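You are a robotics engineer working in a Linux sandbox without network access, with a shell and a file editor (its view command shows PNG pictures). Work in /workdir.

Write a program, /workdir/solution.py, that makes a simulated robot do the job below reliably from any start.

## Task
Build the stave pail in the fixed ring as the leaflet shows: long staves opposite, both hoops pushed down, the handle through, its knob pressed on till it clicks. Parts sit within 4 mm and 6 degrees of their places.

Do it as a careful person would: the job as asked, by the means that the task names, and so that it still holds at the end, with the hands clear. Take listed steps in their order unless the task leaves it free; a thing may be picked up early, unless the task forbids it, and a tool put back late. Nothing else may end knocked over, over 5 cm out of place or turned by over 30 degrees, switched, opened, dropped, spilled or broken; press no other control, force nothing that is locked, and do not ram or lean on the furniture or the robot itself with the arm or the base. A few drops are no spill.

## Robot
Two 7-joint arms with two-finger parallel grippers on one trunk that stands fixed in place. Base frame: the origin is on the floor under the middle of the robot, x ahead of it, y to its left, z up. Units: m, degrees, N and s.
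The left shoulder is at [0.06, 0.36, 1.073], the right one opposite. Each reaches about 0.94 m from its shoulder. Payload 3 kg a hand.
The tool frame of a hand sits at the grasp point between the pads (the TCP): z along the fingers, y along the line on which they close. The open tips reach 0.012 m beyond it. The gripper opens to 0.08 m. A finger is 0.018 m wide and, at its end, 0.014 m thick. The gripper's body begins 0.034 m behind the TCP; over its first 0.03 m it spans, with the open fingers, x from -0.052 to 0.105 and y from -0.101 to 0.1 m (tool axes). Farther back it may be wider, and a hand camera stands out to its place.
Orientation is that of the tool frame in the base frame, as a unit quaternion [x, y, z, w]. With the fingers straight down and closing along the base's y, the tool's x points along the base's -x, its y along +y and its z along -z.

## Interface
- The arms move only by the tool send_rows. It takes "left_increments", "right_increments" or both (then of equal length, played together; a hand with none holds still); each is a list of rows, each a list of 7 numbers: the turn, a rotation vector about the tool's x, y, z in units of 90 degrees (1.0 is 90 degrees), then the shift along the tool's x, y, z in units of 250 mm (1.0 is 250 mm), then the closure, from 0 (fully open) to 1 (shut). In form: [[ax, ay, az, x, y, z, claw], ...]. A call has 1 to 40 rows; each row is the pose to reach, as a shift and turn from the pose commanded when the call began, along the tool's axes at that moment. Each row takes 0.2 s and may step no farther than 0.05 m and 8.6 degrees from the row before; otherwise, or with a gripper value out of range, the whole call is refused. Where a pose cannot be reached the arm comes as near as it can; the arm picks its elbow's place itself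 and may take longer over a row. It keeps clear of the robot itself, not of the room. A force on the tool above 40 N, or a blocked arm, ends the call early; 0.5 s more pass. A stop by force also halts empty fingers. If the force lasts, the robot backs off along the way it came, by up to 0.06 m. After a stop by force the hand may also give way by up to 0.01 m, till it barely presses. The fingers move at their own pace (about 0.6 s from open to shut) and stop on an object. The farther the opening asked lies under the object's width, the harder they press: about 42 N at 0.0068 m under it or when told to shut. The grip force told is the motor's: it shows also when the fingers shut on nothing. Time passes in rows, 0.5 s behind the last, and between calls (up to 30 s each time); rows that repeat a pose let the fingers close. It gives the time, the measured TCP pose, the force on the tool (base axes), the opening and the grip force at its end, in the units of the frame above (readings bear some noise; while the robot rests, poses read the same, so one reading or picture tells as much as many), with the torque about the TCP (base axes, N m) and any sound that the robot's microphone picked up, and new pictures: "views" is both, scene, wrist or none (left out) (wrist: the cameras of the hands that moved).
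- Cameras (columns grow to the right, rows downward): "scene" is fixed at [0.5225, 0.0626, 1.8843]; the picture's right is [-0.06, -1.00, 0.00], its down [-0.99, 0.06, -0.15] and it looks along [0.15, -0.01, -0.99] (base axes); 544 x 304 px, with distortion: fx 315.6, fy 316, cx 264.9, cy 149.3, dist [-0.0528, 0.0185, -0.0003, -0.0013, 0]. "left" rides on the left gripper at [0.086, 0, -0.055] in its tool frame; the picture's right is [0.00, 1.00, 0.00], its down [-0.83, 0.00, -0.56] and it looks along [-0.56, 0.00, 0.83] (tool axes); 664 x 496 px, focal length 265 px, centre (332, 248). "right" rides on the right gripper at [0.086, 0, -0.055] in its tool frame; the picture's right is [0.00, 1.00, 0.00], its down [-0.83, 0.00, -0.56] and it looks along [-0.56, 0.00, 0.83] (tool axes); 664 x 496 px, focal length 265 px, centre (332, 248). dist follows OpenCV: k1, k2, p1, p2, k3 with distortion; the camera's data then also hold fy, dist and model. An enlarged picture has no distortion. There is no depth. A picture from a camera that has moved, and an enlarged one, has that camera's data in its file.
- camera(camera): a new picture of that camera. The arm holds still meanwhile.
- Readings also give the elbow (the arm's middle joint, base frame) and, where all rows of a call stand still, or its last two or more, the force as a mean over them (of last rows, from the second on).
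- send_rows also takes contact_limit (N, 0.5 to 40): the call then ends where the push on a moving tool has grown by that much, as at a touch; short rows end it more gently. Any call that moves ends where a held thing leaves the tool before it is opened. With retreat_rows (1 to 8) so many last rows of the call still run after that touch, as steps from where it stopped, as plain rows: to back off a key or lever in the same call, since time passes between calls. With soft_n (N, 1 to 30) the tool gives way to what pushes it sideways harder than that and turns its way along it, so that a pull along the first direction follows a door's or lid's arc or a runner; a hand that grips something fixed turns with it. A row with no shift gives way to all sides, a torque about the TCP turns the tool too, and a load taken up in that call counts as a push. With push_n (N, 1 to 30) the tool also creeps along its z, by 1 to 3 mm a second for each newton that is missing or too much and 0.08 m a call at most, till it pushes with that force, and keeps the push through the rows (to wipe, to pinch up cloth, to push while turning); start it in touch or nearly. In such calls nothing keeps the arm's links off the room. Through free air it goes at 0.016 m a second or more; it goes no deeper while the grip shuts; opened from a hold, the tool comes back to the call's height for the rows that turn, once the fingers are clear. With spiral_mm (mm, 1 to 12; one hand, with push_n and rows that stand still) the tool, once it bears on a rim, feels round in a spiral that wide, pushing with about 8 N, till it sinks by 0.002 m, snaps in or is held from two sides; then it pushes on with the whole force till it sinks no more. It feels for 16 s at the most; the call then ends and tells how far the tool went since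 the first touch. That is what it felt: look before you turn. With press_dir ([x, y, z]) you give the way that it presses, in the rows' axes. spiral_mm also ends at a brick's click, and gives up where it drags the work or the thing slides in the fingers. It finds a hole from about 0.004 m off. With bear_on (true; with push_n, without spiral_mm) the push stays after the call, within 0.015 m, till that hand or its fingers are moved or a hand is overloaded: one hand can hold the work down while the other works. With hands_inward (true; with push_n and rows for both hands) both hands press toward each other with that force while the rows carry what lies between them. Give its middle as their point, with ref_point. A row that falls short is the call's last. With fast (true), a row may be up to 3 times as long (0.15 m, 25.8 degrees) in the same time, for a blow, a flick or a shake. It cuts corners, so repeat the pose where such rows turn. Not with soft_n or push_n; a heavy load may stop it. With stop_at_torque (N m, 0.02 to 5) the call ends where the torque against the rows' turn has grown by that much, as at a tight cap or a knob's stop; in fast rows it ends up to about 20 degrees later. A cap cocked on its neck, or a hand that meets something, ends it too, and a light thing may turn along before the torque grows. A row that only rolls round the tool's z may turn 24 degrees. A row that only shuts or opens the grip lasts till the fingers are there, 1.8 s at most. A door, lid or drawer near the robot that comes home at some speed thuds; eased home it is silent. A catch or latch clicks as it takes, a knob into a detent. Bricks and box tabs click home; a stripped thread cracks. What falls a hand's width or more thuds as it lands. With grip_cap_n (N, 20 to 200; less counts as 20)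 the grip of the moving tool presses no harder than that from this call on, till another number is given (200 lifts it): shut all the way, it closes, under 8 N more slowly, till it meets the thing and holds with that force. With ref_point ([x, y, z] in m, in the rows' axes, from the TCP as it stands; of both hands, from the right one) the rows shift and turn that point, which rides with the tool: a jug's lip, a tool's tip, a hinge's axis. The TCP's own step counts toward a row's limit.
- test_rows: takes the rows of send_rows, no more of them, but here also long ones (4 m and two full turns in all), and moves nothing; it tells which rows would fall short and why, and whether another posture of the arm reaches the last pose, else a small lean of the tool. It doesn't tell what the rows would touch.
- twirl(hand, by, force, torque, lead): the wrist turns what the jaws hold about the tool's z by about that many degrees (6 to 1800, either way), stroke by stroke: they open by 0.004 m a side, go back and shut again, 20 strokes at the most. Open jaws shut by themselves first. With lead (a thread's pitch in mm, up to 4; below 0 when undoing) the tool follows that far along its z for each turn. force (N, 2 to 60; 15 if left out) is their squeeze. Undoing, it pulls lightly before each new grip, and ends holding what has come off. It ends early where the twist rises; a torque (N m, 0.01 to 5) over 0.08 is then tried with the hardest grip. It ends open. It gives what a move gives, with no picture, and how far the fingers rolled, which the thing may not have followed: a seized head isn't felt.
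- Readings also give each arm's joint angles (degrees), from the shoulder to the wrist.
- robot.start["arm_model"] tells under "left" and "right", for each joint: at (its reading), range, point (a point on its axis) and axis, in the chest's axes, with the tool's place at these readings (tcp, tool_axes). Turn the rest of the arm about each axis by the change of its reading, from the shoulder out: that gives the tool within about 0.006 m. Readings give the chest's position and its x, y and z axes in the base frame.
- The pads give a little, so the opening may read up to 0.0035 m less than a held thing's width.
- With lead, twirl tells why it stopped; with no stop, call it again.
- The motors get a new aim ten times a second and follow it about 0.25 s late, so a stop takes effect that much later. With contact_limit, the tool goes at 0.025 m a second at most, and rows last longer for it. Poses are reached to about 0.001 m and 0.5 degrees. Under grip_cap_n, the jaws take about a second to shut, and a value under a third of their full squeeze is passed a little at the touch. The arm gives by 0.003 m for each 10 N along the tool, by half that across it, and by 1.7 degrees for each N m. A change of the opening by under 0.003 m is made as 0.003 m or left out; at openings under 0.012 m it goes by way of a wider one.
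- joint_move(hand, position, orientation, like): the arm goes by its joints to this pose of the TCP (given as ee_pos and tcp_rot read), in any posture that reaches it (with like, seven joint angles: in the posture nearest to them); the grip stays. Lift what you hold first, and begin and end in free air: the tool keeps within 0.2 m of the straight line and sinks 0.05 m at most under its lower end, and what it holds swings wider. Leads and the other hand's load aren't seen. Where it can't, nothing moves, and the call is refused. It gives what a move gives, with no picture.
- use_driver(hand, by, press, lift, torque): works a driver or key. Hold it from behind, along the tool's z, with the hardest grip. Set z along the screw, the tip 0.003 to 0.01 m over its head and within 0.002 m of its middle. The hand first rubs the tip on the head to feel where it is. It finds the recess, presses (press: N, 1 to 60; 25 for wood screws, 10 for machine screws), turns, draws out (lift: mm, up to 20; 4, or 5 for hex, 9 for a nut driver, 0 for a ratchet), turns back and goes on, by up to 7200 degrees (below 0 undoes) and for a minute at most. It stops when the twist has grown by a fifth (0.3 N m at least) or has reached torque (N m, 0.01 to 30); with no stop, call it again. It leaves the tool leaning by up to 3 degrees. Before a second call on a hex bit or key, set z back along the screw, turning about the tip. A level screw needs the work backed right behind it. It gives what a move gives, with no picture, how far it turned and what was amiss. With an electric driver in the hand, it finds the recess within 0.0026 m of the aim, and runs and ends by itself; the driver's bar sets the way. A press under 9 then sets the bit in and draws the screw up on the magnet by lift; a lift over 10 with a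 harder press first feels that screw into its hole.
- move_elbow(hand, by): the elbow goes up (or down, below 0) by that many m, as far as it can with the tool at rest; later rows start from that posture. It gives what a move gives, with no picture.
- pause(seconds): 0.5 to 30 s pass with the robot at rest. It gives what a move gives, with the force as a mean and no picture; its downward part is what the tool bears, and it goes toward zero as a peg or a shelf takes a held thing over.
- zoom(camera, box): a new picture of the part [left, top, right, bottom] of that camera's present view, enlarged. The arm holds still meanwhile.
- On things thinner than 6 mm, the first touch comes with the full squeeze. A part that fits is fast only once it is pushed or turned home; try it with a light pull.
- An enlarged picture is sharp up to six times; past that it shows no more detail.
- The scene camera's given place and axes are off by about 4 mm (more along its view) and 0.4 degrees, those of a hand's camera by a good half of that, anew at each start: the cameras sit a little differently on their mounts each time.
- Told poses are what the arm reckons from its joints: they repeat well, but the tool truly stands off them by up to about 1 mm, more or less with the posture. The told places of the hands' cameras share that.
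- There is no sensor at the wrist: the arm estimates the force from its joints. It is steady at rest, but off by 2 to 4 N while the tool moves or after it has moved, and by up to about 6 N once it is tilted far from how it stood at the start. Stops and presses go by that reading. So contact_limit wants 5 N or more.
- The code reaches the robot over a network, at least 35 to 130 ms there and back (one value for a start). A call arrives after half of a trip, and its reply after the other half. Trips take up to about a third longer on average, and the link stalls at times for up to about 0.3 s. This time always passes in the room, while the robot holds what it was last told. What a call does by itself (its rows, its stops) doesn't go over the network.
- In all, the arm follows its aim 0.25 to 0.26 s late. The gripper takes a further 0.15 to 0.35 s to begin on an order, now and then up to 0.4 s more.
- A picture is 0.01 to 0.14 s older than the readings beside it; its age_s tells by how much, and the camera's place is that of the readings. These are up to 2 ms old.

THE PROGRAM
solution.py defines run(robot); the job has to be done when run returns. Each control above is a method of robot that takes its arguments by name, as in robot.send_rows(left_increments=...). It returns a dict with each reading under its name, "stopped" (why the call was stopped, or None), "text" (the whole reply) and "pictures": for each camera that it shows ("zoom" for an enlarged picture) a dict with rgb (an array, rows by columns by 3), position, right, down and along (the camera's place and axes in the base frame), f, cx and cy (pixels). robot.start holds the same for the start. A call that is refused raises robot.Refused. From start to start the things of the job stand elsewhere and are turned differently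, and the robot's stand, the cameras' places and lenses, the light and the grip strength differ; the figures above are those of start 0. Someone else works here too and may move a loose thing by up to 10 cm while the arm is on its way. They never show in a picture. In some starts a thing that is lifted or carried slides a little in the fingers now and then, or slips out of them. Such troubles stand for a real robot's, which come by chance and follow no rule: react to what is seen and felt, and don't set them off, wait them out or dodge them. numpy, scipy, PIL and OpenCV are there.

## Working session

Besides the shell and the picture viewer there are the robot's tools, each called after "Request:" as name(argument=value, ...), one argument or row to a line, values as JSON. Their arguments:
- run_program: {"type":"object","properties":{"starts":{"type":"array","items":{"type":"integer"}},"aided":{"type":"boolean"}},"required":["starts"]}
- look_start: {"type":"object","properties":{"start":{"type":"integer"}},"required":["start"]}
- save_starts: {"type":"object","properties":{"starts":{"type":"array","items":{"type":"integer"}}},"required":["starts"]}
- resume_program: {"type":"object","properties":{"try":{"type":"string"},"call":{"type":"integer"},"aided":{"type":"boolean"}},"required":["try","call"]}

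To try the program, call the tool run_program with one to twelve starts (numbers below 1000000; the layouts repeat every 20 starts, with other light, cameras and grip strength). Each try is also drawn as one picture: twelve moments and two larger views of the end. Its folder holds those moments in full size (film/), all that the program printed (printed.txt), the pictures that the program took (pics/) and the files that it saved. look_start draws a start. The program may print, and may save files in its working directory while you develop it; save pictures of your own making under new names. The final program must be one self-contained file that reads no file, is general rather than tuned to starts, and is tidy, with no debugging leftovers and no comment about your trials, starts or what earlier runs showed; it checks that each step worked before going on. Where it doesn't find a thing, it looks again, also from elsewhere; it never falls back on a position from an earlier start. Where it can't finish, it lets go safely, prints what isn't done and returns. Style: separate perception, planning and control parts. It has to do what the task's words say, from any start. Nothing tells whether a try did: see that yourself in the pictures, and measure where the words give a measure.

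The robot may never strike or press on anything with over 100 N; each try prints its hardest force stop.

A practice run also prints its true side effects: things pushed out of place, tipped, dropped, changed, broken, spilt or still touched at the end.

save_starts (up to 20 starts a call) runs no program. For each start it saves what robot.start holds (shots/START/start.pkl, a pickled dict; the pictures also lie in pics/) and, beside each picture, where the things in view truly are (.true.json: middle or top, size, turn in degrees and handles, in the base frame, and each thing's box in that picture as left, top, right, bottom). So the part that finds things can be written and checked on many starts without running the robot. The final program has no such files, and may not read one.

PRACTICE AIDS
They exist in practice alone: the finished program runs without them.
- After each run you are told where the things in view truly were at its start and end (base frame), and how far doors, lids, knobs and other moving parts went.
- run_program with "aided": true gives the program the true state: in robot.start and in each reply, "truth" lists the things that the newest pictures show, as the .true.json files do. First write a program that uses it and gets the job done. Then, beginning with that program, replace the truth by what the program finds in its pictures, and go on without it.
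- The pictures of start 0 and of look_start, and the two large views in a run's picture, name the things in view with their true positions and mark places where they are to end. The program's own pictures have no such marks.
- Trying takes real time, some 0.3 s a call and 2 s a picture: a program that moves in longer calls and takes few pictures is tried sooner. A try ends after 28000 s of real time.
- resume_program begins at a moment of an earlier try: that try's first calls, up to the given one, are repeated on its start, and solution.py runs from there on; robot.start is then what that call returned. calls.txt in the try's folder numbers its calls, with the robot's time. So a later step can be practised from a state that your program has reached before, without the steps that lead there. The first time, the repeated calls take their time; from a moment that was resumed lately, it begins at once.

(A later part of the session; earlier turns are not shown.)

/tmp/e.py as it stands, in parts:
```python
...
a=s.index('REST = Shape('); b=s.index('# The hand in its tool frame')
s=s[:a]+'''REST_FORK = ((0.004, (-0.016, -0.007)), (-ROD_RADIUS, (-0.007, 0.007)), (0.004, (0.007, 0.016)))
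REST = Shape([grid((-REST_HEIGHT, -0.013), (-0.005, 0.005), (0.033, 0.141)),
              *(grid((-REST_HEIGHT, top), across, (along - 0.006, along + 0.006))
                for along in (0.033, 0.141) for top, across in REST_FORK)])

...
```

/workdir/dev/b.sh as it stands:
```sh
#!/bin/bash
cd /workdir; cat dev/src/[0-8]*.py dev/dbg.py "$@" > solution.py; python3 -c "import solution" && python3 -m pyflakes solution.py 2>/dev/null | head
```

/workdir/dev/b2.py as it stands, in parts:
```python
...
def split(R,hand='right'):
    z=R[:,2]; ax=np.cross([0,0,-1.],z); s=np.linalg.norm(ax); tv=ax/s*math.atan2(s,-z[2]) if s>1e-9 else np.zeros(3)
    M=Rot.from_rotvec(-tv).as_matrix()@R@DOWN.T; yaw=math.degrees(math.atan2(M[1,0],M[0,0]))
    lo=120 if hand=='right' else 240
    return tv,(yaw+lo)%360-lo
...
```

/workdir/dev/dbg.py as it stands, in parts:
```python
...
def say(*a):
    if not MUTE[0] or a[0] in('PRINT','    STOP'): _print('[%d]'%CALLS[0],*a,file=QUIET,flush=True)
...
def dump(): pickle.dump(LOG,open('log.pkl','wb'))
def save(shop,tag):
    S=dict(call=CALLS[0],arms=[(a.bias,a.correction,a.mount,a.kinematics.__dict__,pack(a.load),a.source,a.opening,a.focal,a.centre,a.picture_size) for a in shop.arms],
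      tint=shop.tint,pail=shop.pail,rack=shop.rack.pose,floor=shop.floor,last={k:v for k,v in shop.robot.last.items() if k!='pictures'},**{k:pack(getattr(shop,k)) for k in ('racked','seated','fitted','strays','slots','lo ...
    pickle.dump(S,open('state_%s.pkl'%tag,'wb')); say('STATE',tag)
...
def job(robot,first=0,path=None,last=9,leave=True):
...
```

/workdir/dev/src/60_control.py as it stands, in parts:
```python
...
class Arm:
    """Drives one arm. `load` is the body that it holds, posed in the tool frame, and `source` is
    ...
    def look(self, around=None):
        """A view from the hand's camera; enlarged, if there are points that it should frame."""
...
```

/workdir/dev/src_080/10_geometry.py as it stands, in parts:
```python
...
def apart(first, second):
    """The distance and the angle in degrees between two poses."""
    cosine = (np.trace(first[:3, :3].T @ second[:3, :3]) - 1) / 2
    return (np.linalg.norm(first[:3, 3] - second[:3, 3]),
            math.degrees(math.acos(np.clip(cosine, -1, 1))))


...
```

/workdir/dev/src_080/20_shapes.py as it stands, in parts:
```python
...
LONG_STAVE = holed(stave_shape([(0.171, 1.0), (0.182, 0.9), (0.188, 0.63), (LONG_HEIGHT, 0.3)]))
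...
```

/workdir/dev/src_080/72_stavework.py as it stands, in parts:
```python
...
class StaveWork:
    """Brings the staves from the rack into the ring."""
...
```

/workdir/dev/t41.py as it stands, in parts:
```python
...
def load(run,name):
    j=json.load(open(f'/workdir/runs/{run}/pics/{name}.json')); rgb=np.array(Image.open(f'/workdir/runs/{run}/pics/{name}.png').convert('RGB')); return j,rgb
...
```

View /workdir/pics/m111.png

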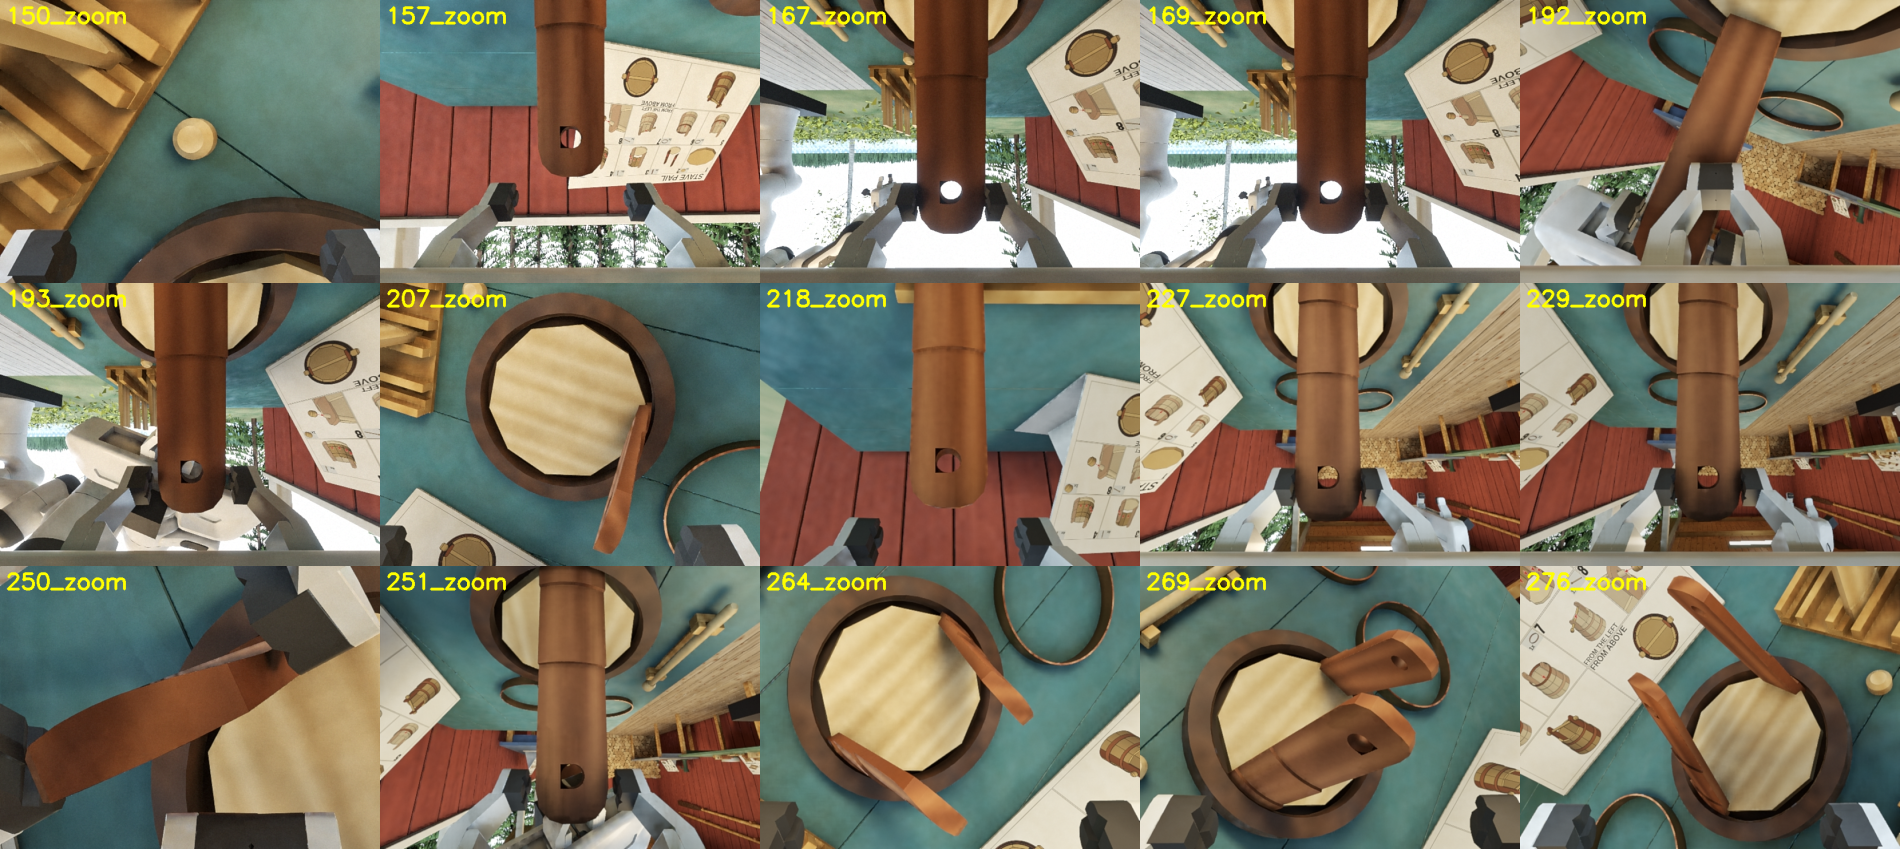

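View /workdir/pics/m116.png

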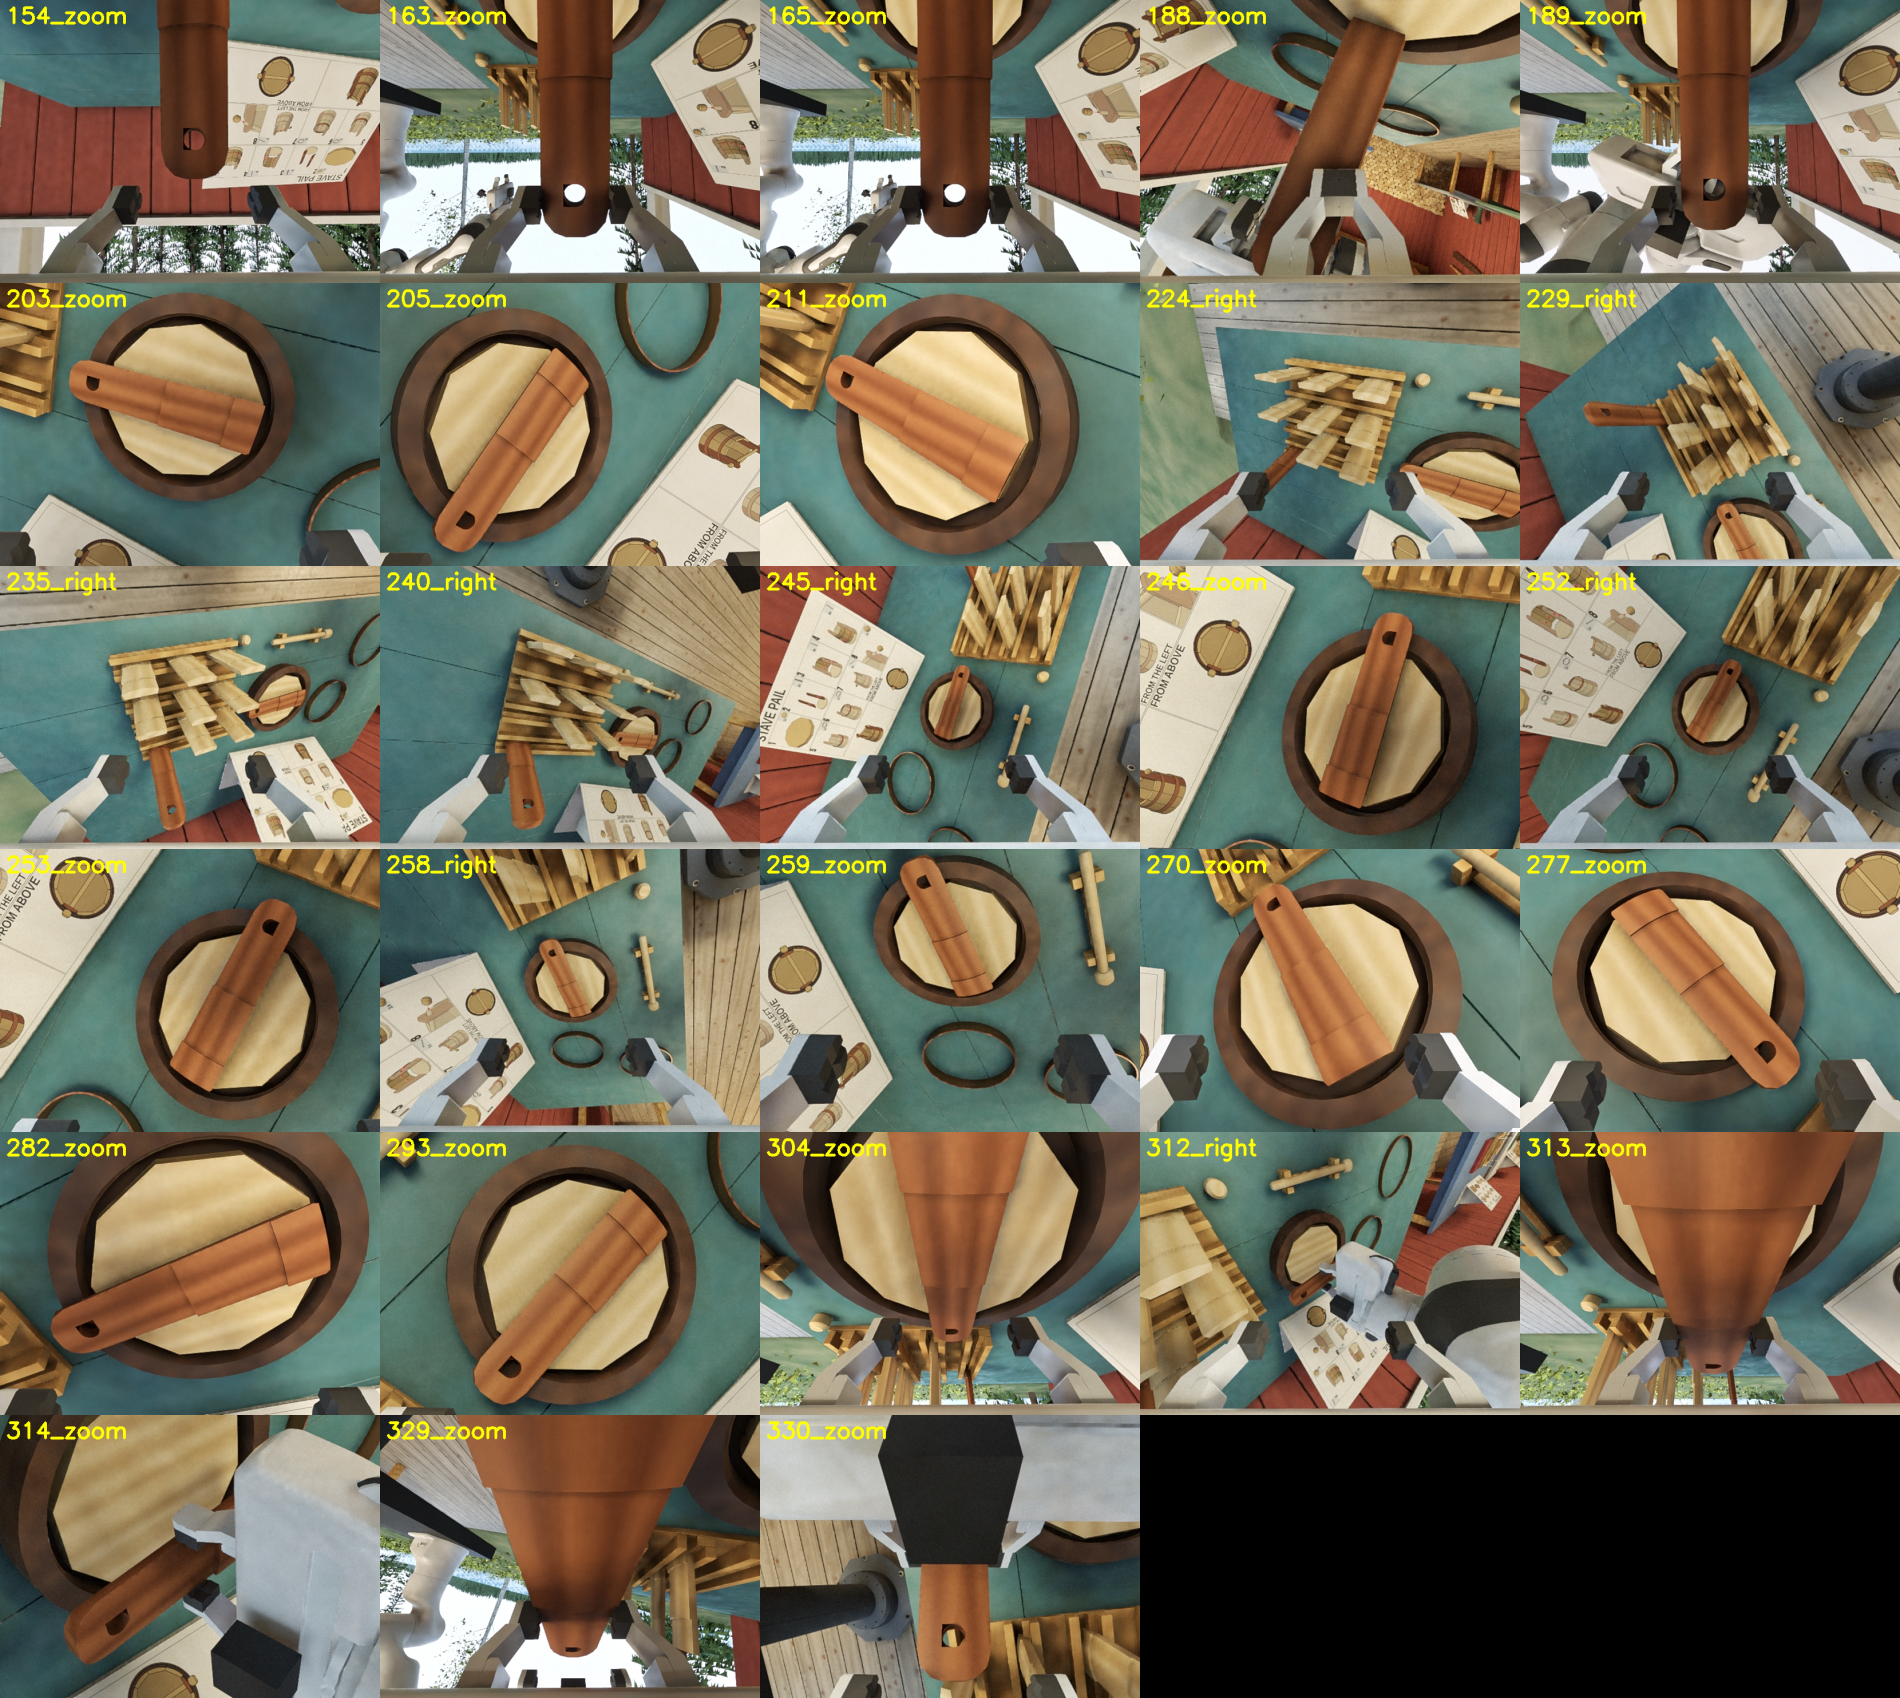

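```bash
cd /workdir; cat > dev/m6.py <<'EOF'
class Enough(BaseException): pass
def run(robot):
    global print
    p0=print; n=[0]
    def print(*a):
        p0(*a); s=str(a[0])
        if 'looking them over' in s and 'slipped' not in s:
            n[0]+=1
            if 'fell short' not in s or n[0]>1: raise Enough
    snd=Arm._send; on=[False]
    def snd2(a,poses,**o):
        t0=a.tool
        try: return snd(a,poses,**o)
        finally:
            r=a.robot.last
            if 'out of reach' in r['text'] or r['stopped'] or on[0]:
                say('  SEND',a.name,len(poses),'from',t0[:3,3]*1e3,'to',poses[-1][:3,3]*1e3,poses[-1][:3,2]*10,poses[-1][:3,0]*10,'at',a.tool[:3,3]*1e3,'off %.1f'%apart(a.tool,poses[-1])[1],'J',a.joints,'w %.1f'%(a.width*1e3),'F',r[a.name+'_wrist_force'])
                if 'out of reach' in r['text']: say('  TEXT',[l for l in r['text'].split('\n') if 'out of reach' in l]); pickle.dump((t0,poses,a.joints),open('short_%d.pkl'%CALLS[0],'wb'))
            if on[0]==2 and len(poses)>0:
                a.look(np.array([[.81,.1,.8],[.81,.2,.95],[.81,0,.95]]))
                say('     T',[(t['centre'],t['tilt'],t['yaw']) for t in a.robot.truth if t['centre'][1]>-.02 and ('long' in t['name'] or 'bottom' in t['name'])])
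    Arm._send=snd2
    def trace(cls,name,level):
        f=getattr(cls,name)
        def g(*a,**k):
            old=on[0]; on[0]=level; say('>>>',name)
            try: return f(*a,**k)
            finally: on[0]=old
        setattr(cls,name,g)
    lg=StaveWork.let_go
    def lg2(s,arm,place,seated):
        on[0]=2*(arm.load.shape is LONG_STAVE)
        try: lg(s,arm,place,seated)
        finally: on[0]=False
    StaveWork.let_go=lg2
    trace(StaveWork,'straighten',2); trace(StaveWork,'prop',2); trace(Stock,'retrieve',1)
    st=StaveWork.straighten
    def st2(s,stave): save(s.shop,'str%d'%CALLS[0]); return st(s,stave)
    StaveWork.straighten=st2
    seat=StaveWork.seat
    def seat3(s,*a):
        if len(s.shop.seated)>=6: raise Enough
        return seat(s,*a)
    StaveWork.seat=seat3
    try: job(robot,0,None,1,False)
    except Enough: pass
EOF
dev/b.sh dev/m6.py
```

```text
(no output)
```

Request:
run_program(
  starts=[115,111,116],
  aided=true,
)

```text
start 115: the program ran to its end; ended at 1010 s after 558 calls; force stops 0; side effects: none; picture: runs/081_start115/film.png
truly, at the start (base frame, m): long stave middle [0.854, -0.263, 0.843], turned -180.0 degrees; short stave middle [0.785, -0.18, 0.81], turned -180.0 degrees; short stave middle [0.785, -0.097, 0.81], turned -180.0 degrees; short stave middle [0.717, -0.263, 0.81], turned -180.0 degrees; short stave middle [0.717, -0.18, 0.81], turned -180.0 degrees; long stave middle [0.854, -0.097, 0.843], turned -180.0 degrees; short stave middle [0.717, -0.097, 0.81], turned -180.0 degrees; short stave middle [0.649, -0.263, 0.81], turned -180.0 degrees; short stave middle [0.649, -0.18, 0.81], turned -180.0 degrees; short stave middle [0.649, -0.097, 0.81], turned -180.0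 degrees; broad hoop middle [0.895, 0.361, 0.749], turned -82.0 degrees; narrow hoop middle [0.703, 0.43, 0.746], turned -88.0 degrees; pail handle middle [0.644, 0.134, 0.758], turned 0.0 degrees; handle knob middle [0.597, 0.035, 0.75], turned 2.0 degrees
truly, at the end (base frame, m): long stave middle [0.674, -0.026, 0.746], turned -1.0 degrees; short stave middle [0.785, -0.18, 0.81], turned -180.0 degrees; short stave middle [0.79, -0.097, 0.811], turned 180.0 degrees; short stave middle [0.717, -0.263, 0.81], turned -180.0 degrees; short stave middle [0.717, -0.18, 0.81], turned -180.0 degrees; long stave middle [0.81, 0.172, 0.85], turned 88.0 degrees; short stave middle [0.717, -0.097, 0.81], turned -180.0 degrees; short stave middle [0.649, -0.263, 0.81], turned -180.0 degrees; short stave middle [0.649, -0.18, 0.81], turned -180.0 degrees; short stave middle [0.854, 0.04, 0.817], turned -54.0 degrees; broad hoop middle [0.895, 0.361, 0.749], turned -82.0 degrees; narrow hoop middle [0.703, 0.43, 0.746], turned -88.0 degrees; pail handle middle [0.644, 0.134, 0.758], turned 0.0 degrees; handle knob middle [0.597, 0.037, 0.75], turned 2.0 degrees

start 111: the program ran to its end; ended at 613 s after 410 calls; force stops 0; side effects: none; picture: runs/081_start111/film.png
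truly, at the start (base frame, m): long stave middle [0.854, -0.263, 0.843], turned -180.0 degrees; short stave middle [0.785, -0.18, 0.81], turned -180.0 degrees; short stave middle [0.785, -0.097, 0.81], turned -180.0 degrees; short stave middle [0.717, -0.263, 0.81], turned -180.0 degrees; short stave middle [0.717, -0.18, 0.81], turned -180.0 degrees; long stave middle [0.854, -0.097, 0.843], turned -180.0 degrees; short stave middle [0.717, -0.097, 0.81], turned -180.0 degrees; short stave middle [0.649, -0.263, 0.81], turned -180.0 degrees; short stave middle [0.649, -0.18, 0.81], turned -180.0 degrees; short stave middle [0.649, -0.097, 0.81], turned -180.0 degrees; broad hoop middle [0.875, 0.31, 0.749], turned -92.0 degrees; narrow hoop middle [0.686, 0.383, 0.746], turned -88.0 degrees; pail handle middle [0.644, 0.134, 0.758], turned 0.0 degrees; handle knob middle [0.726, -0.018, 0.75], turned 6.0 degrees; pail bottom middle [0.81, 0.1, 0.761], turned -90.0 degrees
truly, at the end (base frame, m): long stave middle [0.808, 0.028, 0.85], turned -92.0 degrees; short stave middle [0.785, -0.18, 0.81], turned -180.0 degrees; short stave middle [0.785, -0.097, 0.81], turned -180.0 degrees; short stave middle [0.717, -0.263, 0.81], turned -180.0 degrees; short stave middle [0.717, -0.18, 0.81], turned -180.0 degrees; long stave middle [0.809, 0.172, 0.85], turned 90.0 degrees; short stave middle [0.853, 0.041, 0.817], turned -54.0 degrees; short stave middle [0.852, 0.16, 0.817], turned 54.0 degrees; short stave middle [0.879, 0.123, 0.818], turned 18.0 degrees; short stave middle [0.88, 0.078, 0.817], turned -19.0 degrees; broad hoop middle [0.875, 0.31, 0.749], turned -92.0 degrees; narrow hoop middle [0.686, 0.383, 0.746], turned -88.0 degrees; pail handle middle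 [0.644, 0.134, 0.758], turned 0.0 degrees; handle knob middle [0.726, -0.018, 0.75], turned 6.0 degrees; pail bottom middle [0.81, 0.1, 0.761], turned -90.0 degrees; leaflet middle [1.122, 0.118, 0.873], turned -103.0 degrees

start 116: the program ran to its end; ended at 661 s after 449 calls; force stops 0; side effects: none; picture: runs/081_start116/film.png
truly, at the start (base frame, m): long stave middle [0.854, -0.263, 0.843], turned -180.0 degrees; short stave middle [0.785, -0.18, 0.81], turned -180.0 degrees; short stave middle [0.785, -0.097, 0.81], turned -180.0 degrees; short stave middle [0.717, -0.263, 0.81], turned -180.0 degrees; short stave middle [0.717, -0.18, 0.81], turned -180.0 degrees; long stave middle [0.854, -0.097, 0.843], turned -180.0 degrees; short stave middle [0.717, -0.097, 0.81], turned -180.0 degrees; short stave middle [0.649, -0.263, 0.81], turned -180.0 degrees; short stave middle [0.649, -0.18, 0.81], turned -180.0 degrees; short stave middle [0.649, -0.097, 0.81], turned -180.0 degrees; broad hoop middle [0.883, 0.339, 0.749], turned -89.0 degrees; narrow hoop middle [0.692, 0.448, 0.746], turned -91.0 degrees; pail handle middle [0.644, 0.134, 0.758], turned 0.0 degrees; handle knob middle [0.632, -0.026, 0.75], turned 18.0 degrees; pail bottom middle [0.81, 0.1, 0.761], turned -90.0 degrees
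truly, at the end (base frame, m): long stave middle [0.809, 0.028, 0.85], turned -91.0 degrees; short stave middle [0.785, -0.18, 0.81], turned -180.0 degrees; short stave middle [0.785, -0.097, 0.81], turned -180.0 degrees; short stave middle [0.717, -0.263, 0.81], turned -180.0 degrees; short stave middle [0.717, -0.18, 0.81], turned -180.0 degrees; long stave middle [0.807, 0.171, 0.85], turned 90.0 degrees; short stave middle [0.853, 0.04, 0.817], turned -55.0 degrees; short stave middle [0.853, 0.16, 0.817], turned 54.0 degrees; short stave middle [0.88, 0.122, 0.817], turned 18.0 degrees; short stave middle [0.88, 0.076, 0.817], turned -19.0 degrees; broad hoop middle [0.883, 0.339, 0.749], turned -89.0 degrees; narrow hoop middle [0.692, 0.448, 0.746], turned -91.0 degrees; pail handle middle [0.644, 0.134, 0.758], turned 0.0 degrees; handle knob middle [0.632, -0.026, 0.75], turned 18.0 degrees; pail bottom middle [0.81, 0.1, 0.761], turned -90.0 degrees; leaflet middle [1.117, 0.145, 0.873], turned -101.0 degrees
```

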